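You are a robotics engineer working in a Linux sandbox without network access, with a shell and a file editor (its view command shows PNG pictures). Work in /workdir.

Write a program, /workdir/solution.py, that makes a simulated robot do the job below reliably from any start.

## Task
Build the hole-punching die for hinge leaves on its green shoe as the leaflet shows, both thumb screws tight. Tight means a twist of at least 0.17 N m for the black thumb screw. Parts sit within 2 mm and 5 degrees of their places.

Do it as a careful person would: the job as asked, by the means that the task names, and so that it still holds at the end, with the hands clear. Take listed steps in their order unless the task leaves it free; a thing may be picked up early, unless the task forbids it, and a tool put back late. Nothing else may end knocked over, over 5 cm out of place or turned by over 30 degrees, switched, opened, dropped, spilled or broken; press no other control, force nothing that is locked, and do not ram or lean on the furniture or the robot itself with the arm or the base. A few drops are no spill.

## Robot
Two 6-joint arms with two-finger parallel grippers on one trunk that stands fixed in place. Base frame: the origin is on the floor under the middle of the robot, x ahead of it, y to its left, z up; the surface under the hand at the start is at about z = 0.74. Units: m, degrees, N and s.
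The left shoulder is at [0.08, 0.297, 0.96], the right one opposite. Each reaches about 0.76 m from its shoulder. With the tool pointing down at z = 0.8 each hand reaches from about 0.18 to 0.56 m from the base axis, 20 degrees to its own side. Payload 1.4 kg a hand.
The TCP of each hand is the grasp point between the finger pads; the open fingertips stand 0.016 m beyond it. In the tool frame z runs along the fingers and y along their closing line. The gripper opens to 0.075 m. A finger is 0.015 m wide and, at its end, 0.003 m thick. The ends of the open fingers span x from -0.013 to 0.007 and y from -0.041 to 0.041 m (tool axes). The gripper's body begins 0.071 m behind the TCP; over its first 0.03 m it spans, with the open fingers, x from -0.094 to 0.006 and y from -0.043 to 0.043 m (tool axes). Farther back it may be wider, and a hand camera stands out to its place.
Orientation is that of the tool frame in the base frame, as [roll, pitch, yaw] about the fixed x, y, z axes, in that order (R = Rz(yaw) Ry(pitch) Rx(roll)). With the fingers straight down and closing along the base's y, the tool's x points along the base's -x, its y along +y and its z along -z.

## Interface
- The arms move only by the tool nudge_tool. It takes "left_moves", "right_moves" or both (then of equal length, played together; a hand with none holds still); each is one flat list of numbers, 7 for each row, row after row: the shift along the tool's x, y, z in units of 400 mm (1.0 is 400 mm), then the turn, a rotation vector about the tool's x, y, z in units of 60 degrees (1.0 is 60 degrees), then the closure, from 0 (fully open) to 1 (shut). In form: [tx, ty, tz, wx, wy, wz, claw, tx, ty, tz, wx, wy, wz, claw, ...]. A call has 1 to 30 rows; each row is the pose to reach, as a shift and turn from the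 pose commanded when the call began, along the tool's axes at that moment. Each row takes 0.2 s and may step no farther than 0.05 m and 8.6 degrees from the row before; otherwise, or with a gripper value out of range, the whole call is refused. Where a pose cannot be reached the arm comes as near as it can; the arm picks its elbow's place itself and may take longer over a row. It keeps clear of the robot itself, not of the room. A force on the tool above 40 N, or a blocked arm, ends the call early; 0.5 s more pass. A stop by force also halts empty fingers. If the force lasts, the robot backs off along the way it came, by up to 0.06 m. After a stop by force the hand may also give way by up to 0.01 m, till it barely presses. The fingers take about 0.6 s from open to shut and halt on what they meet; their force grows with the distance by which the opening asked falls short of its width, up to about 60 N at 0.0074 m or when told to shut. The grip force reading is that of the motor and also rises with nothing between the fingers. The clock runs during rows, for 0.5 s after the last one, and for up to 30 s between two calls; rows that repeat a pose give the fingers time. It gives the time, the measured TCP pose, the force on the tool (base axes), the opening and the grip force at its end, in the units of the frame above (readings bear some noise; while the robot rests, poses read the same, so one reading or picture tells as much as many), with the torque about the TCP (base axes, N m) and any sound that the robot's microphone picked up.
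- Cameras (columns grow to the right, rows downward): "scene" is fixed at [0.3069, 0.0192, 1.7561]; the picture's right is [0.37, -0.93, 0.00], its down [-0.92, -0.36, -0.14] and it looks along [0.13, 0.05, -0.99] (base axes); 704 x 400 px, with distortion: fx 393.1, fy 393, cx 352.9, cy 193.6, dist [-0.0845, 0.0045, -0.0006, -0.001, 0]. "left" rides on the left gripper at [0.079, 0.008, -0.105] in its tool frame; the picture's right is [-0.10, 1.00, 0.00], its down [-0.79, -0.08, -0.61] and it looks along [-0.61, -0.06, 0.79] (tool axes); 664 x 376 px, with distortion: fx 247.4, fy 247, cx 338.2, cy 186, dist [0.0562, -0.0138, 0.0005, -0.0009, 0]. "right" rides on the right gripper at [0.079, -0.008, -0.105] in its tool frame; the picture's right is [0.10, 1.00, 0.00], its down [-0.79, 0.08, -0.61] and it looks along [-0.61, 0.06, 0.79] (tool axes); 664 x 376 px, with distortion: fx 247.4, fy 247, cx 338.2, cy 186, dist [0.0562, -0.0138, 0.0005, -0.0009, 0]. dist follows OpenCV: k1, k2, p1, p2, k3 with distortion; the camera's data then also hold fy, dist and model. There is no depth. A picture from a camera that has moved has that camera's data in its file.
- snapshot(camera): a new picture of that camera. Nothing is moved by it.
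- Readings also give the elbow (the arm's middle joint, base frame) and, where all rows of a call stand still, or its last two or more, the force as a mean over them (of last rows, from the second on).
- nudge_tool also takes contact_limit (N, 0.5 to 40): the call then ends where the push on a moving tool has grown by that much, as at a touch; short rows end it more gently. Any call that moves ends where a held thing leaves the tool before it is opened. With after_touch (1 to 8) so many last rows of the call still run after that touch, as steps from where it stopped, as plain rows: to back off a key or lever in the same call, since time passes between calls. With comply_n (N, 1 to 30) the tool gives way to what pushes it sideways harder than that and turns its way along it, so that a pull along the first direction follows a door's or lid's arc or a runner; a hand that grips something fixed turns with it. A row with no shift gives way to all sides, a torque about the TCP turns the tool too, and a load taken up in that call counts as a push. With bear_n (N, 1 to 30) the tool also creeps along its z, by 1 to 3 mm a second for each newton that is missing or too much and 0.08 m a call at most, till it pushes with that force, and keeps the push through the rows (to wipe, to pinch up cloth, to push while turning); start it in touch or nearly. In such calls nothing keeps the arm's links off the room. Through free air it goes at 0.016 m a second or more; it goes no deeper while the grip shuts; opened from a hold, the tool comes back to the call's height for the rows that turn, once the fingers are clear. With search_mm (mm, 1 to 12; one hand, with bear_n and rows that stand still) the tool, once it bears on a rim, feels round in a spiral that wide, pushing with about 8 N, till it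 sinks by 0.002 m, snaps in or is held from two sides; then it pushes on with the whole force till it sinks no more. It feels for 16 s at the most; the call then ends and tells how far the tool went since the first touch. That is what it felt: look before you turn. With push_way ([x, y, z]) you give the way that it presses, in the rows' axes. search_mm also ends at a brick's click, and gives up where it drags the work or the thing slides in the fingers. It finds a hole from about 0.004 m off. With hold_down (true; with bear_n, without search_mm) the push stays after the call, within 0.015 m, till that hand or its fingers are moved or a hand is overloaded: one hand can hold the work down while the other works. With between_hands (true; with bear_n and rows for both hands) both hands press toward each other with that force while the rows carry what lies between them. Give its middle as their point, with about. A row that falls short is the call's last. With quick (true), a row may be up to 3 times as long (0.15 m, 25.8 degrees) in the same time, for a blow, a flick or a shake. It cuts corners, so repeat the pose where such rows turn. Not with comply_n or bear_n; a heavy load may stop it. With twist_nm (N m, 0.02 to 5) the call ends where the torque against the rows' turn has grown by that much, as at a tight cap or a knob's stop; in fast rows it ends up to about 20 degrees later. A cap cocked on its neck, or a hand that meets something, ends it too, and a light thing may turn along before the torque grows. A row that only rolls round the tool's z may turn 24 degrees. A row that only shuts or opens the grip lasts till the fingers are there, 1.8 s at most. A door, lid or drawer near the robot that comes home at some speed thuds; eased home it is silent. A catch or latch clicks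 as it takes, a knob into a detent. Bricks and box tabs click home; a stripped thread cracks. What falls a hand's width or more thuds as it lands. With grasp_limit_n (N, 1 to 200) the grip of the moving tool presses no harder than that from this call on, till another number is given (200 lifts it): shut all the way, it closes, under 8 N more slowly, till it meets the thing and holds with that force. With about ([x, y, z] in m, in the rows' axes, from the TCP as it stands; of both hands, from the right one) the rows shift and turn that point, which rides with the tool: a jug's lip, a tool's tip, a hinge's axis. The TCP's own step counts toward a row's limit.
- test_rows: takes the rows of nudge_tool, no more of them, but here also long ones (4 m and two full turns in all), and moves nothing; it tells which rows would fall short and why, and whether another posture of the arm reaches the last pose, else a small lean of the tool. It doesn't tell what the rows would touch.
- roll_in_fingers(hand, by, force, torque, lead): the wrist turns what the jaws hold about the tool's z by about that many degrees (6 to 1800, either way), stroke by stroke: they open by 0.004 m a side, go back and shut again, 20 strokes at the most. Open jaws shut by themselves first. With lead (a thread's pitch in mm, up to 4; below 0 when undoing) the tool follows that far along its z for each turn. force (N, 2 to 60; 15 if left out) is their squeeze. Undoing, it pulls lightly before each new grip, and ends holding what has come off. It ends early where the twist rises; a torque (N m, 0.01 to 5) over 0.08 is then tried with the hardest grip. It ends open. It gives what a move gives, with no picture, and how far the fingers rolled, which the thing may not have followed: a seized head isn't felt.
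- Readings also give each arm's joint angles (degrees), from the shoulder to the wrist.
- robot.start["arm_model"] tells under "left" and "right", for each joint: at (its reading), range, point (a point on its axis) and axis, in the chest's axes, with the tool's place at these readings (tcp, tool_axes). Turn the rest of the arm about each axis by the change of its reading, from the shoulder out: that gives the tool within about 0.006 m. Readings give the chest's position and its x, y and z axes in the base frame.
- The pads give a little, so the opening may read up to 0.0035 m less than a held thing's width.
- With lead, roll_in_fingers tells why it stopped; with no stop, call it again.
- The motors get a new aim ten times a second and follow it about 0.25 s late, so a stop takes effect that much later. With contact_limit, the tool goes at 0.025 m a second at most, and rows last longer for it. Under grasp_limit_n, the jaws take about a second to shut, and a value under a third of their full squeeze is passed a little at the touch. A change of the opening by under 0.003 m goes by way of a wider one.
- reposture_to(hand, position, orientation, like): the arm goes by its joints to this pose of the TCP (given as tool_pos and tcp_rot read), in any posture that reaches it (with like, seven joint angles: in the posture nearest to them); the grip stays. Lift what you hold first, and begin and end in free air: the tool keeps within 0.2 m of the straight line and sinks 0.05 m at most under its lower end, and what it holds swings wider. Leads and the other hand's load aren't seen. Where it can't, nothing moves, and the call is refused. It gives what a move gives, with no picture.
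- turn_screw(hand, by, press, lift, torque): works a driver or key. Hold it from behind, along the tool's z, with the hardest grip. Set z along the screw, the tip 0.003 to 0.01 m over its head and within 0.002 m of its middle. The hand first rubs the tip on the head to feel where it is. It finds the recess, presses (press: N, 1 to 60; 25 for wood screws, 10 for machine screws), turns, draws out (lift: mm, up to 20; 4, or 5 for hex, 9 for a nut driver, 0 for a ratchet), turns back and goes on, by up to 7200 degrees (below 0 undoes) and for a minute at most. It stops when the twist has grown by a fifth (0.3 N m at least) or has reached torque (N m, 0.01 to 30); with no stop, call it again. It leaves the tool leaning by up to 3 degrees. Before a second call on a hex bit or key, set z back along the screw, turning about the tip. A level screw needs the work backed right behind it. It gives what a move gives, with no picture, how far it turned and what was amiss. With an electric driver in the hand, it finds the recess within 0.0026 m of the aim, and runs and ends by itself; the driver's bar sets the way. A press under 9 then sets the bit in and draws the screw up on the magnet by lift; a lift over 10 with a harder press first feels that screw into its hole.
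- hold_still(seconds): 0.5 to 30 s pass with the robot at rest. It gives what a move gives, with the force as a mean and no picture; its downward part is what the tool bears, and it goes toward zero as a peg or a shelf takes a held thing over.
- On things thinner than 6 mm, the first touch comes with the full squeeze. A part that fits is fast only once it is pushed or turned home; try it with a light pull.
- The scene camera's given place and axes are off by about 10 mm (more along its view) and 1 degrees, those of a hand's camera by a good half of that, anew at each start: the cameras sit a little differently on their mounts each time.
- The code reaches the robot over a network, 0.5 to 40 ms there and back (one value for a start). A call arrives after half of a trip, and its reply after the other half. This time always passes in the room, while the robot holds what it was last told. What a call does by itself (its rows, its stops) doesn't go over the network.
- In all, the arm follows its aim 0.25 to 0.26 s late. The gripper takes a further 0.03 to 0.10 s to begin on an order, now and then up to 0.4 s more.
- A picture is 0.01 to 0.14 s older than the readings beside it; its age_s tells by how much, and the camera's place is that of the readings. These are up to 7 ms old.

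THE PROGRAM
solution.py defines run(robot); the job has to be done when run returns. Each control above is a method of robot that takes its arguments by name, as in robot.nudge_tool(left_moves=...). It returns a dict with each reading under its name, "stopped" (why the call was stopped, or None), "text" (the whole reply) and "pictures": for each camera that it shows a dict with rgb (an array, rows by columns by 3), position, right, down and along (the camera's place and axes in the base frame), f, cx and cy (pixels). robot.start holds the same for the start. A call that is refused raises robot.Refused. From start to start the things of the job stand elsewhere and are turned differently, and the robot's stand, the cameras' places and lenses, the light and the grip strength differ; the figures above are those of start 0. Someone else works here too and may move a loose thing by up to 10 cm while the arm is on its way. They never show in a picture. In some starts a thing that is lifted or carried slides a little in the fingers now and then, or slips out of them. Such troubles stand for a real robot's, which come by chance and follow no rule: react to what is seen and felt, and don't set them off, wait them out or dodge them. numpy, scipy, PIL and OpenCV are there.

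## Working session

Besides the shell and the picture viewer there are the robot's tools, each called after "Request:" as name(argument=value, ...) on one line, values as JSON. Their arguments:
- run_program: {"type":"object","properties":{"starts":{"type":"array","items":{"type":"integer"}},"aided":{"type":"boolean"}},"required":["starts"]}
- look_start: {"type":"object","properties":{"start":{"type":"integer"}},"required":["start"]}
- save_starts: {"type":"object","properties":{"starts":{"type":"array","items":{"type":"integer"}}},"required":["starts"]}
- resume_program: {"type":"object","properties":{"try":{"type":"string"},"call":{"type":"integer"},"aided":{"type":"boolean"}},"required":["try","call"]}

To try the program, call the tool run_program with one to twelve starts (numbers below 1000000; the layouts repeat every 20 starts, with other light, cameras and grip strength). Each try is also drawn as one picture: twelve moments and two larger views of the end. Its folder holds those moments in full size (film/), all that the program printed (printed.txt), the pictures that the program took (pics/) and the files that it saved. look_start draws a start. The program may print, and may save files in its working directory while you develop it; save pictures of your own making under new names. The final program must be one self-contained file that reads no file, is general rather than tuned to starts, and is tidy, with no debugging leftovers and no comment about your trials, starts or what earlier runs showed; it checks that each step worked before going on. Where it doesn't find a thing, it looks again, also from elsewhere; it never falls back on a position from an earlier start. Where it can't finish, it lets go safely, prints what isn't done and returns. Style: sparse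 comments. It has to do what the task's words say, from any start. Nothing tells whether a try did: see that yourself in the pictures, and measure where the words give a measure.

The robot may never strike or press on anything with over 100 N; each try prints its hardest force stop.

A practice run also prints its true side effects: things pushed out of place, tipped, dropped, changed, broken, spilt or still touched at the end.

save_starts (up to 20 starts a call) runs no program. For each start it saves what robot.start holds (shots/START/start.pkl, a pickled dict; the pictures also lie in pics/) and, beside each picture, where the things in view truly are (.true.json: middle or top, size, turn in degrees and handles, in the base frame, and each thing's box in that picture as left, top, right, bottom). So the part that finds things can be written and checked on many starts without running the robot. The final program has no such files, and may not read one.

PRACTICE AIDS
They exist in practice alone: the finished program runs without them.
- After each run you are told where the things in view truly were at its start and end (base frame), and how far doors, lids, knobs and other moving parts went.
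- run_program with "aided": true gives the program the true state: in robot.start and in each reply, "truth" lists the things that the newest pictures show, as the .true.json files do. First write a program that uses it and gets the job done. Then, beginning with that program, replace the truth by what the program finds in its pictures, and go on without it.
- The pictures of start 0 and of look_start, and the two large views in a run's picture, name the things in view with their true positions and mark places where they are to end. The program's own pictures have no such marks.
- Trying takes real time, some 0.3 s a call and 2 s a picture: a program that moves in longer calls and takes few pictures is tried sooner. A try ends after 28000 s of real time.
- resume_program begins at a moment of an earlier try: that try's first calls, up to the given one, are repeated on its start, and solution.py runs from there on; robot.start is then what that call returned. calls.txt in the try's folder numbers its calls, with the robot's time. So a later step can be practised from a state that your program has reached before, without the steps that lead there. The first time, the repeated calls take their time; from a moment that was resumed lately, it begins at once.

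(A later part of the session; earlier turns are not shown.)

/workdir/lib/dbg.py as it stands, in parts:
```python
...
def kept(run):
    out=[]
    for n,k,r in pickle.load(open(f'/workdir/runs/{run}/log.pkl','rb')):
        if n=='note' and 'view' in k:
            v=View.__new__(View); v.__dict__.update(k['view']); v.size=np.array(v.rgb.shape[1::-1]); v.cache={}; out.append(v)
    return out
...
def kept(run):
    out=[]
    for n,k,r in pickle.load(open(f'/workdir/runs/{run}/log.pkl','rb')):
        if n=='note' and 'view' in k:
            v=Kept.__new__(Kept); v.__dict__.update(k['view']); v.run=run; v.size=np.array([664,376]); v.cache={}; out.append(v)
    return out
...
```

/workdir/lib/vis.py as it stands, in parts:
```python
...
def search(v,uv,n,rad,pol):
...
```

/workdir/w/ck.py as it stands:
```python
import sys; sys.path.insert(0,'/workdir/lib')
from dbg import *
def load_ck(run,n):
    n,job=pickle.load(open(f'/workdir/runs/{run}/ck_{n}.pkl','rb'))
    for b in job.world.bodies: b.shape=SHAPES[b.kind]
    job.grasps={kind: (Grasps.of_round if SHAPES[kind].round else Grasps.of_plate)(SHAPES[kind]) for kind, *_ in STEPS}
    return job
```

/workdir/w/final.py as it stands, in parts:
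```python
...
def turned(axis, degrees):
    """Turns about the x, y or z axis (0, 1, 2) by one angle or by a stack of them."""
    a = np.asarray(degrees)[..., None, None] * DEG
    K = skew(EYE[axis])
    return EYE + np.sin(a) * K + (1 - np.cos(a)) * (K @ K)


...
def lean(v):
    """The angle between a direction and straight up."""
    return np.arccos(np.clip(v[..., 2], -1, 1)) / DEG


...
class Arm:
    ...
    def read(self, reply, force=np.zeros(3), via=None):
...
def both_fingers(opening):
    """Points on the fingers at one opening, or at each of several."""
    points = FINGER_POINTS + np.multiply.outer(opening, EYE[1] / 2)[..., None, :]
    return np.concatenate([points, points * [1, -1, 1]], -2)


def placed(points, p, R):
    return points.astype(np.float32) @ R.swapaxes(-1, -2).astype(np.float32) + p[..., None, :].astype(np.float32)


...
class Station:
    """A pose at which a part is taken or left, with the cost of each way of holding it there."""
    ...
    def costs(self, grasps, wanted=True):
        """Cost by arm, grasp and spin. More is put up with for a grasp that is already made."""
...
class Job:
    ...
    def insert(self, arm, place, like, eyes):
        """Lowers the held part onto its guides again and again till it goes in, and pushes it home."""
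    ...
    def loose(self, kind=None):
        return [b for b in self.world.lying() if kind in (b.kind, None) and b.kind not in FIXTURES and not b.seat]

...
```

```bash
cd /workdir; cat > w/t1.py <<'E'
from ck import *
job=load_ck('030_start67',663); w=job.world
s=job.loose('screw')[0]; s.p=np.array([.545,.161,.779]); s.R=turned(1,180)
print([(b.kind,b.p.round(3)) for b in w.bodies if b.kind in('rack','shoe')])
g=job.grasps['screw']
tilt=lean(-g.R[:,2])
print(np.unique(tilt.round(),return_counts=True))
for at in ([.545,.161],[.4,.15],[.35,0]):
    s.p[:2]=at
    st=Station(s,s.p,s.R,LIFT,True); c=st.costs(g); print(at,c.min(), (c<NO_WAY).sum())
    p,R=g.at(s.p,s.R); k=np.flatnonzero(R[:,0,2,2]<-.35)
    if at[0]==.4:
      for i in k: print(tilt[i].round(), ((p[i,0]-[*at,.74])*1000).round(1), g.cost[i].round(1), (placed(both_fingers(.03),p[i,0],R[i,0])[:,2].min()-.74)*1000, c[:,i].min())
E
cd w; python t1.py
```

```text
[('shoe', array([0.459, 0.026, 0.762])), ('rack', array([0.443, 0.309, 0.763]))]
(array([  0.,   8.,  15.,  23.,  30.,  38.,  45.,  52.,  60.,  68.,  75.,  82.,  90.,  98., 105., 112., 120., 128., 135.]), array([12, 24, 24, 24, 23, 25, 28, 27, 27, 29, 30, 33, 33, 33, 34, 36, 36, 37, 39]))
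[0.545, 0.161] 3.0582899108510646 3
[0.4, 0.15] 1.6536694080308127 43
135.0 [-6.4  0.  -1.1] 1.8 -16.60657 1000.0
135.0 [-12.7   0.    0.4] 1.8 -15.1923895 1000.0
135.0 [-7.1  0.   6. ] 1.8 -9.535551 1000.0
128.0 [-7.   0.  -1.9] 1.8 -16.423584 1000.0
128.0 [-13.4   0.   -1.4] 2.1 -15.852154 1000.0
128.0 [-8.6  0.   5. ] 1.8 -9.505331 1000.0
120.0 [-7.4  0.  -2.9] 1.8 -16.0622 1000.0
120.0 [-9.9  0.   3.8] 1.8 -9.415091 1000.0
112.0 [-7.8  0.  -3.9] 1.8 -15.528679 1000.0
112.0 [-11.1   0.    2.4] 1.8 -9.266436 1000.0
120.0 [9.4 0.  4.6] 6.0 -32.599033 1000.0
128.0 [8.  0.  5.8] 4.0 -17.631233 1000.0
135.0 [6.4 0.  6.7] 2.5 -9.535551 1000.0
135.0 [-6.4  0.   0.9] 1.8 -14.606595 1000.0
135.0 [-12.7   0.    2.4] 1.8 -13.192356 1000.0
135.0 [-7.1  0.   8. ] 1.8 -7.535517 1000.0
128.0 [-7.   0.   0.1] 1.8 -14.423609 1000.0
128.0 [-13.4   0.    0.6] 1.8 -13.852119 1000.0
128.0 [-8.6  0.   7. ] 1.8 -7.5052977 1000.0
120.0 [-7.4  0.  -0.9] 1.8 -14.062225 1000.0
120.0 [-13.9   0.   -1.1] 4.6 -14.343321 1000.0
120.0 [-9.9  0.   5.8] 1.8 -7.415116 1000.0
112.0 [-7.8  0.  -1.9] 1.8 -13.528645 1000.0
112.0 [-11.1   0.    4.4] 1.8 -7.266462 1000.0
112.0 [10.8  0.   5.3] 3.9 -45.111717 1000.0
120.0 [9.4 0.  6.6] 3.0 -30.598999 1000.0
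128.0 [8.  0.  7.8] 2.3 -15.631258 1000.0
135.0 [4.9 0.  2.4] 6.6 -13.899506 1000.0
135.0 [6.4 0.  8.7] 1.8 -7.535577 1000.0
135.0 [-6.4  0.   2.9] 1.8 -12.606621 1000.0
135.0 [-12.7   0.    4.4] 1.8 -11.192381 1000.0
135.0 [-7.1  0.  10. ] 1.8 -5.535543 1000.0
128.0 [-7.   0.   2.1] 1.8 -12.423574 1000.0
128.0 [-13.4   0.    2.6] 1.8 -11.852145 1000.0
128.0 [-8.6  0.   9. ] 1.8 -5.5053234 1000.0
120.0 [-7.4  0.   1.1] 1.8 -12.062192 1000.0
120.0 [-13.9   0.    0.9] 2.7 -12.343287 1000.0
120.0 [-9.9  0.   7.8] 1.8 -5.415082 1000.0
112.0 [-7.8  0.   0.1] 1.8 -11.528671 1000.0
112.0 [-14.2   0.   -1. ] 6.6 -12.657463 1000.0
112.0 [-11.1   0.    6.4] 1.8 -5.266428 1000.0
112.0 [7. 0. 2.] 7.6 -48.450054 1000.0
112.0 [10.8  0.   7.3] 2.2 -43.111683 1000.0
120.0 [6.4 0.  2.9] 6.1 -34.380077 1000.0
120.0 [9.4 0.  8.6] 1.9 -28.599024 1000.0
128.0 [5.7 0.  3.7] 4.6 -19.756199 1000.0
128.0 [8.  0.  9.8] 1.8 -13.631285 1000.0
135.0 [4.9 0.  4.4] 3.2 -11.89953 1000.0
135.0 [ 6.4  0.  10.7] 1.8 -5.535543 1000.0
135.0 [-6.4  0.   4.9] 1.8 -10.606586 1000.0
135.0 [-12.7   0.    6.4] 1.8 -9.192408 1000.0
135.0 [-7.1  0.  12. ] 1.8 -3.535509 1000.0
128.0 [-7.   0.   4.1] 1.8 -10.423601 1000.0
128.0 [-13.4   0.    4.6] 1.8 -9.852112 1000.0
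128.0 [-8.6  0.  11. ] 1.8 -3.5052896 1000.0
120.0 [-7.4  0.   3.1] 1.8 -10.062218 1000.0
120.0 [-13.9   0.    2.9] 2.0 -10.343313 1000.0
120.0 [-9.9  0.   9.8] 1.8 -3.4151077 1000.0
112.0 [-7.8  0.   2.1] 1.8 -9.528637 1000.0
112.0 [-14.2   0.    1. ] 3.2 -10.65749 1000.0
112.0 [-11.1   0.    8.4] 1.8 -3.2664537 1000.0
112.0 [7. 0. 4.] 3.6 -46.45002 1000.0
112.0 [10.8  0.   9.3] 1.8 -41.11171 1000.0
120.0 [6.4 0.  4.9] 3.1 -32.380104 1000.0
120.0 [ 9.4  0.  10.6] 1.8 -26.59899 1000.0
128.0 [5.7 0.  5.7] 2.5 -17.756165 1000.0
128.0 [ 8.   0.  11.8] 1.8 -11.63125 1000.0
135.0 [4.9 0.  6.4] 2.0 -9.899557 1000.0
135.0 [ 6.4  0.  12.7] 1.8 -3.5355687 1000.0
135.0 [-6.4  0.   6.9] 1.8 -8.606613 1000.0
135.0 [-12.7   0.    8.4] 1.8 -7.1923733 1000.0
135.0 [-7.1  0.  14. ] 1.8 -1.5355349 1000.0
128.0 [-7.   0.   6.1] 1.8 -8.423567 1000.0
128.0 [-13.4   0.    6.6] 1.8 -7.852137 1000.0
128.0 [-8.6  0.  13. ] 1.8 -1.5053153 1000.0
120.0 [-7.4  0.   5.1] 1.8 -8.062183 1000.0
120.0 [-13.9   0.    4.9] 1.8 -8.343279 1000.0
120.0 [-9.9  0.  11.8] 1.8 -1.4150739 1000.0
112.0 [-7.8  0.   4.1] 1.8 -7.5286627 1000.0
112.0 [-14.2   0.    3. ] 2.1 -8.657455 1000.0
112.0 [-11.1   0.   10.4] 1.8 -1.2664199 1000.0
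112.0 [7. 0. 6.] 2.1 -44.450043 1000.0
112.0 [10.8  0.  11.3] 1.8 -39.111675 1000.0
120.0 [6.4 0.  6.9] 1.9 -30.38007 1000.0
120.0 [ 9.4  0.  12.6] 1.8 -24.599016 1000.0
128.0 [5.7 0.  7.7] 1.8 -15.756189 1000.0
128.0 [ 8.   0.  13.8] 1.8 -9.631276 1000.0
135.0 [4.9 0.  8.4] 1.8 -7.899523 1000.0
135.0 [ 6.4  0.  14.7] 1.8 -1.5355945 1000.0
135.0 [12.   0.   9.1] 7.9 -7.192433 1000.0
135.0 [-6.4  0.   9.9] 1.8 -5.6065917 1000.0
135.0 [-12.7   0.   11.4] 2.0 -4.192412 1000.0
135.0 [-7.1  0.  17. ] 2.0 1.4644861 2.148637685350886
128.0 [-7.   0.   9.1] 1.8 -5.4236054 1000.0
128.0 [-13.4   0.    9.6] 1.9 -4.852116 1000.0
128.0 [-8.6  0.  16. ] 2.1 1.4947057 1000.0
120.0 [-7.4  0.   8.1] 1.8 -5.0622225 1000.0
120.0 [-13.9   0.    7.9] 1.8 -5.343318 1000.0
120.0 [-9.9  0.  14.8] 2.2 1.5848875 1000.0
112.0 [-7.8  0.   7.1] 1.8 -4.5286417 1000.0
112.0 [-14.2   0.    6. ] 1.8 -5.657494 1000.0
112.0 [-11.1   0.   13.4] 2.3 1.7335415 1000.0
112.0 [7. 0. 9.] 1.8 -41.450024 1000.0
112.0 [10.8  0.  14.3] 1.9 -36.111713 1000.0
112.0 [13.8  0.   6.9] 3.5 -43.502747 1000.0
120.0 [6.4 0.  9.9] 1.8 -27.380108 1000.0
120.0 [ 9.4  0.  15.6] 1.9 -21.598995 1000.0
120.0 [13.4  0.   8.7] 3.3 -28.5272 1000.0
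128.0 [ 5.7  0.  10.7] 1.8 -12.756168 1000.0
128.0 [ 8.   0.  16.8] 1.9 -6.631255 1000.0
128.0 [12.8  0.  10.4] 3.3 -12.978077 1000.0
135.0 [ 4.9  0.  11.4] 1.8 -4.8995614 1000.0
135.0 [ 6.4  0.  17.7] 2.0 1.4644265 1000.0
135.0 [12.   0.  12.1] 3.1 -4.192412 1000.0
135.0 [-6.4  0.  12.9] 1.8 -2.6065707 1000.0
135.0 [-12.7   0.   14.4] 4.3 -1.1923909 1000.0
135.0 [-7.1  0.  20. ] 4.3 4.4644475 1.6536694080308127
128.0 [-7.   0.  12.1] 1.8 -2.4235845 1000.0
128.0 [-13.4   0.   12.6] 3.6 -1.8521547 1000.0
128.0 [-8.6  0.  19. ] 4.9 4.494667 1000.0
120.0 [-7.4  0.  11.1] 1.8 -2.0622015 1000.0
120.0 [-13.9   0.   10.9] 2.7 -2.343297 1000.0
120.0 [-9.9  0.  17.8] 5.5 4.5849085 1000.0
112.0 [-7.8  0.  10.1] 1.8 -1.5286803 1000.0
112.0 [-14.2   0.    9. ] 2.1 -2.657473 1000.0
112.0 [-11.1   0.   16.4] 5.9 4.7335625 1000.0
112.0 [ 7.  0. 12.] 1.8 -38.450005 1000.0
112.0 [10.8  0.  17.3] 4.0 -33.11169 1000.0
112.0 [13.8  0.   9.9] 2.2 -40.502728 1000.0
120.0 [ 6.4  0.  12.9] 1.8 -24.380089 1000.0
120.0 [ 9.4  0.  18.6] 4.2 -18.598974 1000.0
120.0 [13.4  0.  11.7] 2.8 -25.52718 1000.0
128.0 [ 5.7  0.  13.7] 1.8 -9.756207 1000.0
128.0 [ 8.   0.  19.8] 4.3 -3.6312342 1000.0
128.0 [12.8  0.  13.4] 3.6 -9.978056 1000.0
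135.0 [ 4.9  0.  14.4] 1.8 -1.8995404 1000.0
135.0 [ 6.4  0.  20.7] 4.5 4.4644475 9.154321081354059
135.0 [12.   0.  15.1] 4.3 -1.1924505 1000.0
135.0 [-6.4  0.  16.9] 2.2 1.3933778 2.194849201234779
128.0 [-7.   0.  16.1] 2.9 1.5764236 1000.0
120.0 [-7.4  0.  15.1] 3.6 1.9378066 1000.0
112.0 [-7.8  0.  14.1] 4.2 2.4713278 1000.0
112.0 [-14.2   0.   13. ] 6.3 1.342535 1000.0
112.0 [ 7.  0. 16.] 2.0 -34.450054 1000.0
112.0 [13.8  0.  13.9] 6.3 -36.50272 1000.0
120.0 [ 6.4  0.  16.9] 2.1 -20.38008 1000.0
128.0 [ 5.7  0.  17.7] 2.2 -5.7561994 1000.0
135.0 [ 4.9  0.  18.4] 2.2 2.1004677 1000.0
[0.35, 0] 1.6530648383288722 103
```

```bash
cd /workdir; for r in 62 67; do awk '/TAKE punch plate/{f=1} /checkpoint punch plate/{f=0} f' runs/030_start$r/out.txt | grep -v "look" | cut -c1-130 | head -70; done
```

```text
 555 TAKE punch plate [ 0.48  -0.296  0.757] lean 0.5 arm 1 cost 4.50 1.46 tilt 22.40
 568    lower [ 0.0  0.4  0.7]
 570    grip 42.30
 572  PUT cost 0.94 True foot [ 5.3 -0.  16. ] axis [22.4 -0. ] sd [0.1 0.1 0.2]
 596    landed [-0.8  0.3  0.2] 0.86 aim [ 0.0  0.0  0.0] trim [ 0.7 -0.2  0.1]
 598    pressed [-0.6  0.5 -0.1] 0.65 [ 3.7  1.1  7.2]
 599    seen [-0.1 -0.6 -0.3] 0.06
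 603    landed [-0.3  0.2 -0.0] 0.62 aim [-0.0  0.1  0.0] trim [ 1.0 -0.3  0.0]
 604    pressed [ 0.2  0.5 -0.1] 0.52 [ 3.9  1.4  7.3]
 605    seen [ 0.4 -0.0 -0.1] 0.27
 609    landed [-1.0 -1.1  0.1] 0.92 aim [-0.4  0.2  0.2] trim [ 1.1 -0.3  0.1]
 610    pressed [-0.5 -0.6  0.0] 0.81 [-0.4 -0.9  5.5]
 612    seen [ 0.1 -1.2  0.0] 0.50
 615    landed [ 1.5  1.4  0.0] 0.96 aim [-0.4  0.2  0.2] trim [ 1.3  0.2  0.1]
 618    landed [ 0.2  0.4  0.0] 0.91 aim [-0.4  0.2  0.2] trim [ 0.6 -0.3  0.1]
 620    pressed [ 0.4  0.6  0.0] 0.81 [ 0.9 -0.4  5.5]
 621    seen [ 0.7  0.2  0.0] 0.77
 625    landed [-1.8 -0.7  0.5] 1.15 aim [-0.4  0.1  0.2] trim [ 0.4 -0.4  0.2]
 628    landed [-0.1  0.4  0.0] 1.06 aim [-0.4  0.1  0.2] trim [ 0.9 -0.0  0.1]
 629    pressed [ 0.4  0.9  0.1] 1.38 [ 4.5  2.0  7.6]
 630    seen [ 1.1  0.5  0.0] 0.88
 634    landed [ 1.1  1.0  0.1] 1.24 aim [-0.4  0.1  0.2] trim [ 0.8 -0.2  0.1]
 637    landed [-1.7 -0.9  0.5] 1.14 aim [-0.4  0.1  0.2] trim [ 0.1 -0.5  0.1]
 640    landed [-2.3  0.2  0.0] 1.19 aim [-0.4  0.1  0.2] trim [ 0.7 -0.1 -0.0]
 643    landed [ 1.0  1.4 -0.0] 1.18 aim [-0.4  0.1  0.2] trim [ 1.4 -0.1  0.0]
 646    landed [ 0.3  0.3  0.4] 1.17 aim [-0.4  0.1  0.2] trim [ 0.8 -0.6  0.1]
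 648    pressed [ 0.4  0.8  0.2] 1.06 [ 1.8  0.0  5.2]
 649    seen [-0.0 -0.2 -0.3] 0.90
 653    landed [ 0.0 -0.0 -0.1] 1.27 aim [-0.8  0.3  0.1] trim [ 0.5 -0.7  0.0]
 654    pressed [ 0.1  0.4 -0.2] 1.44 [-0.4 -1.0  5.1]
 655    seen [ 0.7 -0.3 -0.3] 1.01
 659    landed [-1.7 -0.9  0.0] 1.07 aim [-0.8  0.3  0.1] trim [ 0.2 -0.6  0.1]
 660    pressed [-1.4  0.3  0.1] 1.15 [ 1.8  0.1  4.5]
 662    seen [-1.0 -0.1  0.1] 1.03
 665    landed [-0.9  0.4  0.5] 1.31 aim [-0.3  0.6  0.3] trim [ 0.5 -0.1  0.2]
 667    pressed [ 0.4  1.0  0.2] 1.35 [ 2.7  0.6  5.9]
 668    seen [ 0.7  0.7  0.3] 1.02
 671    landed [ 0.8  0.8 -0.2] 1.45 aim [-0.3  0.6  0.1] trim [ 0.7 -0.0  0.1]
 673    pressed [ 0.9  1.1 -0.1] 1.58 [-4.4 -3.1  2.3]
 674    seen [ 1.3  0.7 -0.1] 1.18
 676 TROUBLE the punch plate does not go in
 676  PUT cost 9.16 True foot [ 5.7  0.  16. ] axis [23.1 -1.3] sd [0.1 0.1 0.2]
 687    landed [-1.2 -1.4  0.1] 1.75 aim [ 0.0  0.0  0.0] trim [ 0.3 -0.1  0.2]
 690    landed [-0.9 -1.9  0.1] 2.07 aim [ 0.0  0.0  0.0] trim [ 0.7  0.5  0.2]
 693    landed [-2.1  1.7  0.4] 6.33 aim [ 0.0  0.0  0.0] trim [ 1.1  1.2  0.1]
 695    pressed [-1.9  2.2  0.4] 6.74 [ 3.9  0.4  5.6]
 698    pushed [-0.2 -1.0  1.2] [ 0.4  0.8  1.3]
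 700    seen [-0.3 -1.4  0.1] 29.52
 703    left at [-0.1 -1.1 -0.4] 1.19
 790 TAKE punch plate [ 0.443 -0.242  0.758] lean 0.2 arm 1 cost 4.10 1.11 tilt 22.52
 806    lower [-4.9 -0.3 -2.5]
 809    lower [-4.5 -0.1 -2.3]
 813    lower [-2.0  0.3 -1.3]
 814    grip 42.00
 816  PUT cost 0.86 True foot [ 4.6  0.1 14.2] axis [22.4  0.1] sd [0.1 0.1 0.2]
 830    landed [-2.0 -0.9 -0.5] 0.82 aim [ 0.0  0.0  0.0] trim [ 0.1 -0.1  0.2]
 833    landed [-1.7 -1.0 -0.0] 0.98 aim [ 0.0  0.0  0.0] trim [ 0.9  0.2  0.4]
 836    landed [-2.5 -1.5  0.2] 1.09 aim [ 0.0  0.0  0.0] trim [ 1.6  0.6  0.4]
 840    landed [-0.2  0.1 -0.1] 1.13 aim [ 0.0  0.0  0.0] trim [ 2.6  1.2  0.3]
 841    pressed [ 0.1  0.8 -0.2] 1.06 [ 1.1  0.4  5.4]
 842    seen [ 1.9 -0.8 -0.5] 0.13
 846    landed [ 0.2 -0.0 -0.2] 0.52 aim [-0.0 -0.0  0.0] trim [ 2.7  1.2  0.3]
 848    pressed [ 0.6  0.6 -0.2] 0.50 [ 1.1 -0.4  4.9]
 849    seen [ 0.8  0.6 -0.2] 0.14
 852    landed [-3.3 -0.3  0.3] 0.12 aim [-0.3 -0.1 -0.1] trim [ 2.6  1.2  0.4]
 856    landed [ 0.2 -0.0 -0.0] 0.61 aim [-0.3 -0.1 -0.1] trim [ 3.6  1.3  0.3]
 857    pressed [ 1.1  0.6 -0.1] 0.51 [ 1.0 -0.2  5.1]
 858    seen [ 1.5  0.4 -0.2] 0.11
 862    landed [ 0.4  0.1  0.0] 0.65 aim [-0.3 -0.1 -0.1] trim [ 3.4  1.3  0.3]
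 864    pressed [ 1.7  0.8 -0.1] 0.44 [ 1.8  0.6  5.8]
 865    seen [ 1.5  0.8 -0.1] 0.09
 868    landed [ 0.8 -0.4 -0.2] 0.48 aim [-0.3 -0.1 -0.1] trim [ 3.1  1.2  0.2]
 870    pressed [ 1.3  0.3 -0.2] 0.49 [ 2.1  0.9  6.4]
 871    seen [ 1.5  0.3 -0.0] 0.15
 875    landed [-1.9  0.9  0.0] 0.28 aim [-0.3 -0.1 -0.1] trim [ 2.7  1.3  0.3]
 878    landed [-0.8 -0.5  0.0] 0.29 aim [-0.3 -0.1 -0.1] trim [ 3.4  0.9  0.2]
 879    pressed [-0.4  0.3 -0.1] 0.28 [ 2.1 -0.1  6.6]
 880    seen [-0.7  0.5  0.1] -0.06
 884    landed [ 1.0 -0.7 -0.3] 0.77 aim [-0.0 -0.5 -0.1] trim [ 3.6  1.1  0.2]
 886    pressed [ 1.3  0.0 -0.3] 0.74 [ 2.2  0.7  6.5]
 887    seen [ 1.7  0.1 -0.3] 0.30
 890    landed [ 0.6 -0.7 -0.2] 0.38 aim [-0.0 -0.5 -0.1] trim [ 3.1  1.2  0.3]
 892    pressed [ 1.0  0.1 -0.2] 0.37 [ 1.8  0.1  5.7]
 893    seen [ 1.2 -0.1 -0.1] 0.20
 897    landed [-0.7 -0.5 -0.1] 0.39 aim [-0.0 -0.5 -0.1] trim [ 2.9  1.2  0.3]
 898    pressed [ 0.0 -0.0 -0.1] 0.35 [ 0.9  0.0  5.6]
 900    seen [-0.1 -0.1 -0.1] 0.17
 903    landed [-2.6 -1.3  0.0] 0.59 aim [-0.0 -0.5 -0.1] trim [ 3.1  1.3  0.3]
 906    landed [ 1.2  0.1 -0.3] 0.90 aim [-0.0 -0.5 -0.1] trim [ 3.8  1.6  0.3]
 908    pressed [ 1.6  0.5 -0.2] 0.78 [ 1.9  0.4  6.4]
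 909    seen [ 1.8  0.3 -0.3] 0.31
 911 TROUBLE the punch plate does not go in
 911  PUT cost 8.89 True foot [ 4.6  0.1 14. ] axis [23.1 -0.4] sd [0.1 0.1 0.2]
 922    landed [ 1.2  2.8  0.3] 2.86 aim [ 0.0  0.0  0.0] trim [ 3.2  1.4  0.4]
 925    landed [-0.8 -1.8 -0.4] 1.06 aim [ 0.0  0.0  0.0] trim [ 2.7  0.4  0.2]
 928    landed [-1.2 -1.2 -0.3] 0.88 aim [ 0.0  0.0  0.0] trim [ 3.0  1.1  0.4]
 931    landed [-1.0 -1.2  0.1] 1.86 aim [ 0.0  0.0  0.0] trim [ 3.5  1.6  0.5]
 933    pressed [-1.3 -1.6  0.0] 6.37 [ 0.9  0.6  3.2]
 936    pushed [ 1.0  1.8 -0.8] [  0.5   0.4  11.3]
 938    seen [-0.0  1.4  0.0] 29.64
 941    left at [ 1.2  2.1 -0.1] 0.87
```

```bash
cd /workdir; cat src/b_see.py
```

```text
# ---------------------------------------------------------------- pictures

class Field:
    """Values for each pixel of a picture, within a span, kept as whole numbers to save memory."""

    def __init__(self, values, span, kind=np.uint8):
        self.zero = np.iinfo(kind).max // 2
        self.unit = span / self.zero
        self.data = (values / self.unit + self.zero + .5).clip(0, 2 * self.zero).astype(kind)

    def values(self):
        return (self.data.astype(np.float32) - self.zero) * self.unit

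    def at(self, uv):
        flat = uv.astype(np.float32).reshape(-1, 2)
        rows = np.pad(flat, ((0, 256 - len(flat) % 256), (0, 0))).reshape(-1, 256, 2)
        found = cv2.remap(self.data, rows, None, cv2.INTER_LINEAR, borderMode=cv2.BORDER_REPLICATE)
        found = found.reshape(rows.size // 2, -1)[:len(flat)].reshape(*uv.shape[:-1], found.size * 2 // rows.size)
        return (found.astype(np.float32) - self.zero) * self.unit


class View:
    """A picture of a hand camera, with the state of its arm."""

    def __init__(self, picture, arm):
        self.rgb, self.arm, self.state = picture['rgb'], arm, arm.state
        self.focal = np.array([picture['f'], picture['fy']])
        self.centre = np.array([picture['cx'], picture['cy']])
        self.dist = np.array(picture['dist'], float)
        self.size = np.array(self.rgb.shape[1::-1])
        self.cache, self.outlines = {}, {}
        self.locate()

    def locate(self):
        self.p, self.R, self.A = self.arm.camera(self.state)
        self.fingers = self.arm.solids(self.state, False)
        p, R, _ = self.arm.tool(self.state)
        self.gripper_row = self.project(p + R @ [.008, 0, -.062])[1]

    def share(self, body):
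        """The share of a body's edges that was found in the picture."""
        return self.outlines[body].fit if body in self.outlines else 0

    def project(self, X):
        return self.pixel((X - self.p) @ self.R)

    def pixel(self, C):
        z = np.maximum(C[..., 2], 1e-3)
        x, y = C[..., 0] / z, C[..., 1] / z
        r = np.minimum(x * x + y * y, 3)
        k1, k2, p1, p2, k3 = self.dist.tolist()
        (fx, fy), (cx, cy) = self.focal.tolist(), self.centre.tolist()
        return np.stack([(x * k + 2 * p1 * x * y + p2 * (r + 2 * x * x)) * fx + cx,
                         (y * k + p1 * (r + 2 * y * y) + 2 * p2 * x * y) * fy + cy], -1)

    def rays(self, uv):
        K = np.array([[self.focal[0], 0, self.centre[0]], [0, self.focal[1], self.centre[1]], [0, 0, 1]])
        xy = cv2.undistortPoints(np.array(uv, float).reshape(-1, 1, 2), K, self.dist).reshape(-1, 2)
        return np.c_[xy, np.ones(len(xy))] @ self.R.T

    def on_plane(self, uv, z):
        rays = self.rays(uv)
        return self.p + rays * ((z - self.p[2]) / np.minimum(rays[:, 2], -1e-3))[:, None]

    def inside(self, uv):
        u, v = uv[..., 0], uv[..., 1]
        behind_gripper = (v > self.gripper_row) & (abs(u - self.centre[0]) < 270)
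        return (u > 4) & (v > 4) & (u < self.size[0] - 5) & (v < self.size[1] - 5) & ~behind_gripper

    @property
    def image(self):
        """Brightness and two colour differences, on a scale on which shade and light count alike."""
        if 'image' not in self.cache:
            log = cv2.LUT(self.rgb, (np.log(np.arange(256) + 24.) * 100).astype(np.float32))
            self.cache['image'] = Field(cv2.transform(log, np.array([[.3, .4, .3], [.9, -.9, 0], [.4, .4, -.8]])), 600, np.uint16)
        return self.cache['image']

    def edge_field(self, blur):
        """The direction of the edges (as a doubled angle), with their strength levelled."""
        if blur not in self.cache:
            smooth = cv2.GaussianBlur(self.image.values(), (0, 0), .8)
            gx, gy = (cv2.Sobel(smooth, -1, *d, scale=1 / 8) for d in ((1, 0), (0, 1)))
            xx, yy, xy = (cv2.transform(a * b, np.ones((1, 3))) for a, b in ((gx, gx), (gy, gy), (gx, gy)))
            level = np.sqrt(xx + yy + 1e-6) * (np.sqrt(xx + yy) + 4)
            self.cache[blur] = Field(cv2.GaussianBlur(cv2.merge([(xx - yy) / level, 2 * xy / level]), (0, 0), blur), 1)
        return self.cache[blur]

    def agreement(self, uv, normal, blur):
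        """How well the picture bears out edges at uv (any leading shape) with these normals."""
        field = self.edge_field(blur).at(uv)
        nx, ny = normal[..., 0], normal[..., 1]
        return field[..., 0] * (nx * nx - ny * ny) + field[..., 1] * 2 * nx * ny

    def nearest_edge(self, uv, normal, radius, darker):
        """Offset along the normal and strength of the likeliest edge; darker tells which side must be darker."""
        k = np.arange(-2 * radius - 2, 2 * radius + 3) * .5
        line = uv[:, None] + normal[:, None] * k[:, None]
        along = (normal[:, ::-1] * [.8, -.8])[:, None]
        profile = self.image.at(line) / 2 + (self.image.at(line + along) + self.image.at(line - along)) / 4
        slope, k = profile[:, 2:] - profile[:, :-2], k[2:-2]
        g = np.where(darker[:, None] * slope[..., 0] <= 0, norm(slope, axis=2), 0)
        peaks = (g[:, 1:-1] >= g[:, :-2]) & (g[:, 1:-1] > g[:, 2:])
        score = np.sqrt(g[:, 1:-1]) * peaks * np.exp(-(k / radius) ** 2)
        i, j = np.arange(len(uv)), score.argmax(1)
        a, b, c = g[i, j], g[i, j + 1], g[i, j + 2]
        return k[j] + .25 * np.clip((a - c) / np.minimum(a - 2 * b + c, -1e-6), -1, 1), b * (score[i, j] > 0)


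class Outline:
    """The edges of one body that a view should show, and how they shift with a twist of the body."""

    def __init__(self, view, body, pose, lines, is_hole):
        self.view, self.body = view, body
        self.origin, self.R, A = pose
        self.A = A - lever(self.origin - view.p) @ view.A
        self.X, self.step = lines[:, :3] @ self.R.T + self.origin, lines[:, 3:] @ self.R.T
        self.outward = cross(self.step, self.R[:, 2]) * is_hole[:, None]
        self.keep(view.inside(view.project(self.X)) & ((self.X - view.p) @ view.R[:, 2] > .02))

    def keep(self, chosen):
        self.X, self.step, self.outward = self.X[chosen], self.step[chosen], self.outward[chosen]

    def prepare(self):
        view, X = self.view, self.X
        self.uv = view.project(X)
        slope = np.stack([view.project(X + e * 1e-5) - self.uv for e in EYE], -1) / 1e-5
        along = np.einsum('nij,nj->ni', slope, self.step)
        self.weight = np.minimum(norm(along, axis=1) / 3, 1)
        self.normal = unit(along)[:, ::-1] * [-1, 1]
        self.darker = -np.sign(np.einsum('ni,nij,nj->n', self.normal, slope, self.outward))
        self.shift = np.concatenate([slope, cross((X - self.origin)[:, None], slope)], -1)
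        self.J = np.einsum('ni,nij->nj', self.normal, self.shift)

    def moved(self, twist):
        return self.view.project((self.X - self.origin) @ rot(twist[3:]).T + self.origin + twist[:3])

    def match(self, twist, radius):
        """Normal equations for the twist from the edges near the moved outline; sets the share that fits."""
        offset, strength = self.view.nearest_edge(self.moved(twist), self.normal, radius, self.darker)
        trust = strength ** 2 / (strength ** 2 + 7 ** 2)
        self.support = strength ** 2 / (strength ** 2 + 4 ** 2) * np.exp(-(offset / .9) ** 2)
        self.fit = np.average(self.support, weights=self.weight)
        w = self.weight * trust / (1 + (offset / (.25 * radius)) ** 2) / (.25 * radius) ** 2
        return (self.J.T * w) @ self.J, self.J.T @ (w * (offset + self.J @ twist))


def certainty(outlines):
    """How well some views bear out a part. All its quarters must show, which a strip of shade or a long edge does not."""
    if not outlines:
        return 0
    total, weight = np.array([0, 0, 0, .135 * (outlines[0].R[2, 2] > .9)]), np.full(4, .3)
    for o in outlines:
        quarters = o.body.shape.quarters((o.X - o.origin) @ o.R, o.step @ o.R, (o.view.p - o.origin) @ o.R) * o.weight
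        quarters /= quarters.sum(1, keepdims=True) + 3
        total += quarters @ o.support
        weight += quarters.sum(1)
    return 1 / np.mean(weight / (total + 1e-6))


def root_of(covariance):
    values, vectors = np.linalg.eigh(covariance)
    return vectors * np.sqrt(values.clip(0))


def rough_twists(outlines, S, random):
    """Searches the uncertain directions for the twists that lay the outlines on the pictures' edges."""
    root = root_of(S)
    shift = np.concatenate([o.shift @ root[6 * i:6 * i + 6] for i, o in enumerate(outlines)])
    uv, normal, weight = (np.concatenate([getattr(o, name) for o in outlines]) for name in ('uv', 'normal', 'weight'))
    source = np.concatenate([np.full(len(o.X), id(o.view)) for o in outlines])
    thin = max(1, len(uv) // 220)
    shift, uv, normal, weight, source = (x[::thin] for x in (shift, uv, normal, weight, source))
    flat = shift.reshape(-1, len(S))
    values, vectors = np.linalg.eigh(flat.T @ flat / len(uv))
    wide = values > .8 ** 2
    if not wide.any():
        return np.zeros(len(S))
    pixels, basis = np.sqrt(values[wide]), vectors[:, wide]
    modes = (flat @ basis).T.astype(np.float32)
    best = np.zeros((1, len(pixels)))
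    widest = float(pixels.max())
    stages = [(np.inf, 3, int(np.clip(8 * widest ** 2, 100, 2500)))] if widest > 2.5 else []
    stages += [(6, 3, 400)] * (widest > 6) + [(3, 3, 300)] * (widest > 6) + [(2, 1.2, 250), (1, 1.2, 150)]
    for spread, blur, count in stages:
        steps = random.normal(size=(count, len(pixels))) * np.minimum(1.2, spread / pixels)
        trials = np.vstack([best, best[random.integers(len(best), size=count)] + steps])
        at = uv + (trials.astype(np.float32) @ modes).reshape(len(trials), -1, 2)
        score = -.25 * (trials ** 2).sum(1)
        for view in dict.fromkeys(o.view for o in outlines):
            k = source == id(view)
            score += view.agreement(at[:, k], normal[k], blur) @ weight[k] * thin if k.any() else 0
        best = trials[np.argsort(-score)[:12 if spread > 3 else 4]]
    return root @ basis @ best[0]


# ---------------------------------------------------------------- estimate

class Body:
    """A thing with its pose: in the room, or in the tool frame of the arm that holds it."""

    def __init__(self, world, kind, p, R, covariance):
        self.world, self.kind, self.shape = world, kind, SHAPES[kind]
        self.p, self.R = np.array(p, float), R
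        self.holder = None
        self.seat = None
        self.tight = False
        self.misses = 0
        self.slot = world.add_states(covariance)

    def pose(self):
        A = np.zeros((6, len(self.world.P)))
        if self.holder is None:
            A[:, self.slot] = np.eye(6)
            return self.p, self.R, A
        p, R, tool = self.holder.tool()
        A[:, self.slot] = twice(R)
        return p + R @ self.p, R @ self.R, A + lever(R @ self.p) @ tool

    def point(self, x=0., y=0., z=0.):
        p, R, _ = self.pose()
        return p + R @ [x, y, z]

    def middle(self):
        return self.point(*self.shape.centre)

    def correct(self, change):
        self.p, self.R = self.p + change[self.slot][:3], rot(change[self.slot][3:]) @ self.R

    def reverse(self):
        """Takes the top of an even part for its foot."""
        step, A = self.R[:, 2] * self.shape.height, self.pose()[2]
        self.p, self.R = self.p + step, self.R @ turned(1, 180)
        self.world.redefine(self.slot, lever(step) @ A)

    def certainty(self, views):
        return certainty([view.outlines[self] for view in views if self in view.outlines])

    def loosen(self, shift, turn):
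        """Adds uncertainty, in mm and degrees: in the room's axes, or in the tool's and about the pads."""
        A = lever(self.p - PADS) if self.holder else np.eye(6)
        self.world.P[self.slot, self.slot] += A @ spread_of(shift, turn) @ A.T

    def tie(self, base, point, shift, turn):
        """Takes in that the body sits square on a point of another, within so many mm and degrees."""
        (p, R, A), (bp, bR, bA) = self.pose(), base.pose()
        error = np.r_[bp + bR @ point - p, swing(R[:, 2], bR[:, 2]) if self.shape.round else rotvec(bR @ R.T)]
        self.world.observe(A - lever(p - bp) @ bA, error, np.sqrt(np.diag(spread_of(shift, turn))))

    def rest_at(self, height, angle):
        """Takes in that the middle of a round body lies at this height, and that its axis leans by this angle."""
        p, R, A = self.pose()
        r, axis = R @ self.shape.centre, R[:, 2]
        error = np.r_[height - (p + r)[2], swing(axis, yawed(bearing(axis)) @ turned(1, angle)[:, 2])]
        fixed = EYE[:2] if angle % 180 == 0 else unit(cross(UP, axis))[None]
        self.world.observe(np.vstack([lever(r)[2] @ A, fixed @ A[3:]]), np.r_[error[0], fixed @ error[1:]],
                           [.3 * MM] + [.3 * DEG] * len(fixed))

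    def touch(self, guide, height):
        """Takes in that the body's foot bears on another body at this height."""
        (p, _, A), (gp, _, gA) = self.pose(), guide.pose()
        self.world.observe((A - lever(p - gp) @ gA)[2:3], [height - p[2]], .8 * MM)

    def centre_in_hand(self):
        """Takes in that the closing fingers have centred the body, and squared it unless it lay far askew."""
        self.loosen([.5, 3, .4], [8, 1, 8])
        axes = self.R.T[2:] if self.shape.round else self.R.T[1:]
        r = axes.T @ axes @ (PADS - self.p)
        A = np.zeros((len(axes) + 1, len(self.world.P)))
        A[0, self.slot], A[1:, self.slot] = lever(r)[1], np.c_[0 * axes, cross(axes, EYE[1])]
        wedged = max(norm(axes[:, 1]) - 4 * DEG, 0) * (not self.shape.round)
        self.world.observe(A, -np.r_[(self.p + r)[1], axes[:, 1]], [.15 * MM + .005 * wedged] + [.3 * DEG + .6 * wedged] * len(axes))

    def pass_to(self, holder):
        p, R, A = self.pose()
        if holder is not None:
            tp, tR, tool = holder.tool()
            p, R, A = tR.T @ (p - tp), tR.T @ R, twice(tR.T) @ (A - lever(p - tp) @ tool)
        self.p, self.R, self.holder = p, R, holder
        self.world.redefine(self.slot, A)


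def spread_of(shift, turn):
    return np.diag(np.r_[np.ones(3) * shift * MM, np.ones(3) * turn * DEG] ** 2)


class World:
    def __init__(self):
        self.P = np.zeros((0, 0))
        self.arms, self.bodies, self.doubts = [], [], []
        self.random = np.random.default_rng(0)

    def add_states(self, covariance):
        slot = slice(len(self.P), len(self.P) + len(covariance))
        self.P = np.pad(self.P, (0, len(covariance)))
        self.P[slot, slot] = covariance
        return slot

    def add(self, kind, p, R, shift, turn):
        self.bodies.append(Body(self, kind, p, R, spread_of(shift, turn)))
        return self.bodies[-1]

    def suppose(self, kind, p, R):
        """Adds a part as found by a search."""
        if not SHAPES[kind].round:
            return self.add(kind, p, R, 2, 1)
        return self.add(kind, p, R, *(([2, 2, .4], [.6, .6, 2]) if abs(R[2, 2]) < .7 else ([2, 2, 1], 2)))

    def doubt(self, body):
        """Forgets a body; it takes more to believe in one at this place again."""
        self.bodies.remove(body)
        self.doubts.append((body.kind, body.middle()))

    def doubted(self, kind, middle):
        return sum(k == kind and norm(middle - other) < .012 for k, other in self.doubts)

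    def all(self, kind):
        return [b for b in self.bodies if b.kind == kind]

    def lying(self, but=None):
        """The bodies that no hand holds."""
        return [b for b in self.bodies if not b.holder and b is not but]

    def redefine(self, slot, A):
        self.P[slot] = A @ self.P
        self.P[:, slot] = self.P @ A.T

    def correct(self, change):
        for thing in self.arms + self.bodies:
            thing.correct(change)

    def observe(self, A, error, sigma):
        """Takes in that A times the change of the state is error, give or take sigma."""
        PA = self.P @ A.T
        gain = PA @ np.linalg.inv(A @ PA + np.diag(np.ones(len(A)) * np.square(sigma)))
        self.correct(gain @ error)
        self.P -= gain @ PA.T
        self.P = (self.P + self.P.T) / 2

    def outlines(self, view, bodies):
        view.locate()
        poses = {b: b.pose() for b in self.bodies}
        found = []
        for body in bodies:
            p, R, _ = poses[body]
            if norm(p - view.p) < (.45 if body.shape.round else .7):
                found.append(Outline(view, body, poses[body], *body.shape.edges((view.p - p) @ R)))
        found = [o for o in found if len(o.X) >= 8]
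        if not found:
            return []
        X = np.vstack([o.X for o in found])
        owner = np.concatenate([np.full(len(o.X), id(o.body)) for o in found])
        seen = np.ones(len(X), bool)
        for body, (p, R, _) in poses.items():
            near = seen & (norm(cross(unit(X - view.p), p + R @ body.shape.centre - view.p), axis=1) < body.shape.reach + MM)
            for chosen, margin in ((near & (owner == id(body)), -.2 * MM), (near & (owner != id(body)), .6 * MM * body.shape.round - .1 * MM)):
                for solid in body.shape.solids if chosen.any() else ():
                    seen[chosen] &= ~solid.hides((view.p - p) @ R, (X[chosen] - p) @ R, margin)
        for arm in self.arms:
            for solid, p, R in arm.solids(view.state if arm is view.arm else None, arm is not view.arm):
                seen &= ~solid.hides((view.p - p) @ R, (X - p) @ R, MM)
        for o in found:
            o.keep(seen[owner == id(o.body)])
        found = [o for o in found if len(o.X) >= 8]
        for o in found:
            o.prepare()
        return [o for o in found if o.weight.sum() > 4]

    def align(self, outlines):
        """The twists that fit the outlines to their picture, with what the filter needs to take them in."""
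        A = np.vstack([o.A for o in outlines])
        PA = self.P @ A.T
        S = A @ PA
        blocks = [slice(6 * i, 6 * i + 6) for i in range(len(outlines))]
        for o, k in zip(outlines, blocks):
            S[k, k] += spread_of(.6 * norm(o.origin - o.view.p), .03)
        own = np.array([np.sqrt(np.trace(o.shift.mean(0) @ S[k, k] @ o.shift.mean(0).T)) for o, k in zip(outlines, blocks)])
        twists = rough_twists(outlines, S, self.random) if own.max() > 1.5 else np.zeros(len(S))
        for radius in (4, 3, 2, 2) if own.max() > 1.5 else (3, 2, 2):
            H, b = np.zeros_like(S), np.zeros(len(S))
            for o, k in zip(outlines, blocks):
                Hk, bk = o.match(twists[k], radius)
                if radius > 2 or o.fit > .25:
                    H[k, k], b[k] = Hk, bk
            M = np.linalg.inv(np.eye(len(S)) + H @ S)
            twists = S @ M @ b
        for o, k in zip(outlines, blocks):
            o.twist = twists[k]
        return PA @ M @ b, PA @ M @ H @ PA.T

    def fit(self, views, bodies):
        """Corrects the estimate by some pictures, each of which keeps the outlines that it shows."""
        for last in (False, False, True):
            outlines = [o for view in views for o in self.outlines(view, bodies)]
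            if not outlines:
                return
            change, learnt = self.align(outlines)
            self.correct(change)
            if last or max(abs(o.shift @ o.twist).max() for o in outlines) < 6:
                break
        self.P -= (learnt + learnt.T) / 2
        for o in outlines:
            o.view.locate()
            o.view.outlines[o.body] = o

    def trial(self, kind, p, R, views):
        """How well some views bear out a part near this pose, and the pose that fits them. Nothing is taken in."""
        P, body = self.P, self.suppose(kind, p, R)
        outlines = [o for view in views for o in self.outlines(view, [body])]
        if outlines:
            body.correct(self.align(outlines)[0])
        self.P = P
        self.bodies.remove(body)
        return certainty(outlines), body.p, body.R

    def has_room(self, shape, middle, but=None):
        """Whether a part with its middle here keeps out of the other parts."""
        room = max(shape.shaft - 2 * MM, 3 * MM) if shape.round else 3 * MM
        return all(solid.distance((middle - b.pose()[0]) @ b.pose()[1]) > room
                   for b in self.bodies if b.kind not in FIXTURES and b is not but for solid in b.shape.solids)
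```

```bash
cd /workdir; cat > w/t2.py <<'E'
import sys,re,glob; sys.path.insert(0,'/workdir/lib')
from dbg import *
for d in sorted(glob.glob('/workdir/runs/0[23]*_start*')):
    run=os.path.basename(d)
    if run<'026': continue
    try: txt=open(d+'/out.txt').read()
    except: continue
    V=kept(run)
    for kind in ('punch plate','top plate'):
        m=re.search(r'TAKE %s.*?checkpoint %s'%(kind,kind),txt,re.S)
        if not m: continue
        L=re.findall(r'(\d+) +landed \[(.*?)\] (\S+)',m.group(0))
        t0,t1=float(L[0][0]),float(L[-1][0])
        out=[]
        for v in V:
            t=float(v.tag.split('t')[-1])
            if t0-6<=t<t1 and v.side=='right':
                sh=[b for b in v.bodies if b[0]=='shoe'][0]
                tops=sorted([((b[1]+b[2][:,2]*.092-sh[1])@sh[2])/MM for b in v.bodies if b[0]=='pillar'],key=lambda x:x[1])
                pl=[b for b in v.bodies if b[0]==kind][0]
                out.append('%.1f/%.1f,%.1f'%(tops[1][1]-tops[0][1]-144,np.degrees(pl[2][2,0]),np.degrees(pl[2][2,1])))
        print(run[4:],kind[:3],len(L),' '.join(out[:3]+out[3:][-3:]),'| depth',' '.join(l[2][:-1] for l in L[:9]))
E
python w/t2.py
```

```text
Traceback (most recent call last):
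  File "/workdir/w/t2.py", line 8, in <module>
    V=kept(run)
  File "/workdir/lib/dbg.py", line 173, in kept
    for n,k,r in pickle.load(open(f'/workdir/runs/{run}/log.pkl','rb')):
                             ~~~~^^^^^^^^^^^^^^^^^^^^^^^^^^^^^^^^^^^^^
FileNotFoundError: [Errno 2] No such file or directory: '/workdir/runs/026_start1/log.pkl'
```

```bash
cd /workdir; sed -i "s|    V=kept(run)|    if not os.path.exists(d+'/log.pkl'): continue\n    V=kept(run)|" w/t2.py; python w/t2.py; df -h /workdir | tail -1; du -sh runs
```

```text
start40 pun 49 1.6/-1.4,-2.0 1.4/-0.3,0.1 0.6/-0.3,0.1 -0.5/-0.2,-0.0 -0.3/-0.2,0.0 -0.3/-0.8,-1.2 | depth 1.5 0.9 0.7 0.8 0.6 0.5 0.5 0.1 0.3
start40 top 6 0.9/0.5,0.8 0.8/0.2,0.2 0.9/0.1,0.7 0.9/0.2,0.4 | depth -0.4 -0.9 -0.3 2.2 -1.8 1.1
start41 pun 4 0.6/-1.2,-2.3 0.8/1.0,0.0 2.2/-0.5,0.1 | depth 3.6 1.7 1.6 1.4
start43 pun 1 -0.2/1.0,0.1 | depth 9.6
start43 top 1 -0.1/1.0,0.0 | depth 0.9
start46 pun 1 -0.8/0.2,-0.0 | depth 3.1
start46 top 1 -0.3/0.4,-0.1 | depth 0.8
start47 pun 6 0.5/-0.8,-1.7 0.5/-0.5,-0.1 0.5/-0.3,-0.1 0.5/-0.4,-0.1 0.4/-0.5,-0.1 0.4/-0.2,-0.0 | depth 0.9 0.3 0.2 0.4 0.7 2.7
start47 top 2 0.6/-0.5,-0.4 1.0/0.4,-0.5 | depth 0.8 1.1
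start51 pun 1 1.1/1.4,-0.2 | depth 2.5
start51 top 3 0.3/-0.1,-0.2 | depth 0.6 -0.1 1.2
start52 pun 4 0.2/0.5,-0.2 | depth 2.4 3.0 1.0 10.4
start52 top 1 0.2/-0.2,-0.4 | depth 1.1
start57 pun 3 0.5/-1.9,-2.7 0.3/-0.6,-0.1 | depth 1.1 1.1 1.7
start58 pun 2 0.4/-1.3,-1.1 | depth 0.4 9.0
start58 top 2 0.5/0.4,-0.1 0.2/-0.2,0.2 | depth -0.7 -0.0
start59 pun 18 -0.7/-1.2,-2.1 0.7/-0.1,-0.0 1.2/-0.4,-0.0 -0.6/-0.2,1.4 -0.6/-0.2,6.0 -1.5/-0.8,-1.3 | depth 1.3 0.6 0.6 4.2 0.7 9.2 1.1 0.9 0.7
start59 top 40 -83.0/-0.2,0.4 -83.0/-0.2,0.4 -83.0/-0.2,0.4 0.0/-0.2,0.3 0.4/-0.3,0.3 0.0/0.7,-0.4 | depth 1.0 1.0 0.4 0.6 0.6 1.2 0.8 0.8 0.8
start61 pun 2 0.3/-1.0,-2.1 | depth 2.0 4.7
start61 top 2 0.5/0.2,-0.1 0.5/0.7,0.1 | depth 0.1 1.2
start62 pun 19 0.8/0.1,1.3 0.7/-0.1,0.0 0.6/-0.0,0.1 -1.7/-0.1,-0.1 -1.5/-0.1,-0.0 0.4/1.4,1.0 | depth 0.8 0.6 0.9 0.9 0.9 1.1 1.0 1.2 1.1
start62 top 7 0.2/-0.2,-0.3 -0.1/-0.7,-0.1 -0.1/-0.4,-0.3 0.4/-0.3,-0.7 | depth 0.2 -0.0 0.5 -0.4 0.5 -1.0 -1.1
start65 pun 1 0.7/1.2,-0.3 | depth 9.7
start65 top 1 1.0/0.3,0.2 | depth 0.4
start67 pun 20 1.1/-1.4,-1.6 0.8/-0.1,-0.0 0.7/0.1,0.0 0.1/-0.3,-0.0 0.1/-0.2,0.0 1.1/-2.4,-1.9 | depth 0.8 0.9 1.0 1.1 0.5 0.1 0.6 0.6 0.4
start67 top 1 0.8/0.7,-0.1 | depth 1.9
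start68 pun 2 0.5/0.4,0.5 1.2/0.3,-0.0 | depth 0.0 3.5
start68 top 2 -0.0/0.3,0.3 -0.2/-0.3,-0.1 | depth 0.4 3.2
start70 pun 8 1.8/1.1,1.4 1.6/0.2,0.1 1.5/0.2,0.1 1.3/0.2,0.0 1.1/0.0,0.1 1.1/0.4,0.1 | depth 0.2 0.4 0.2 0.2 0.4 0.4 0.7 5.9
start70 top 1 0.7/-0.0,0.5 | depth 1.5
start73 pun 5 0.2/-1.6,-0.6 0.2/0.4,-0.2 0.1/-0.1,-0.2 -0.0/0.1,-0.2 | depth 0.3 0.0 0.2 2.0 11.3
start73 top 3 0.8/0.2,-0.5 | depth -0.8 -0.9 0.0
start77 pun 5 0.4/-1.6,-2.7 0.4/-0.4,-0.0 0.3/-0.1,-0.0 0.3/0.0,0.0 | depth 0.8 0.9 -0.2 0.1 0.9
start77 top 8 0.7/-0.1,-0.0 0.6/-0.1,-0.3 0.5/0.0,-0.4 -0.0/0.1,-0.3 0.1/0.3,-0.4 0.3/0.3,0.1 | depth 0.1 0.1 0.3 0.3 0.7 0.5 -0.3 0.7
start78 pun 3 1.8/-1.1,-0.7 1.8/0.9,2.5 1.8/1.2,6.0 | depth 1.5 1.0 9.3
start78 top 1 0.1/0.5,-0.1 | depth 0.1
start79 pun 8 -0.7/-1.9,-2.0 -0.8/-0.6,-0.0 -1.1/-0.4,0.1 -1.3/-0.5,0.1 -1.3/-0.7,0.1 | depth 1.4 0.6 0.6 0.9 0.8 0.9 0.9 3.5
start79 top 25 -83.3/-0.5,-0.2 -83.3/-0.5,-0.2 -83.3/-0.4,-0.2 0.5/0.2,-0.3 0.4/-0.8,0.3 0.3/-0.1,0.3 | depth 0.2 0.3 0.0 0.5 1.0 2.3 1.7 1.1 5.0
/dev/vda        252G  7.5G   74G  10% /
5.5G	runs
```

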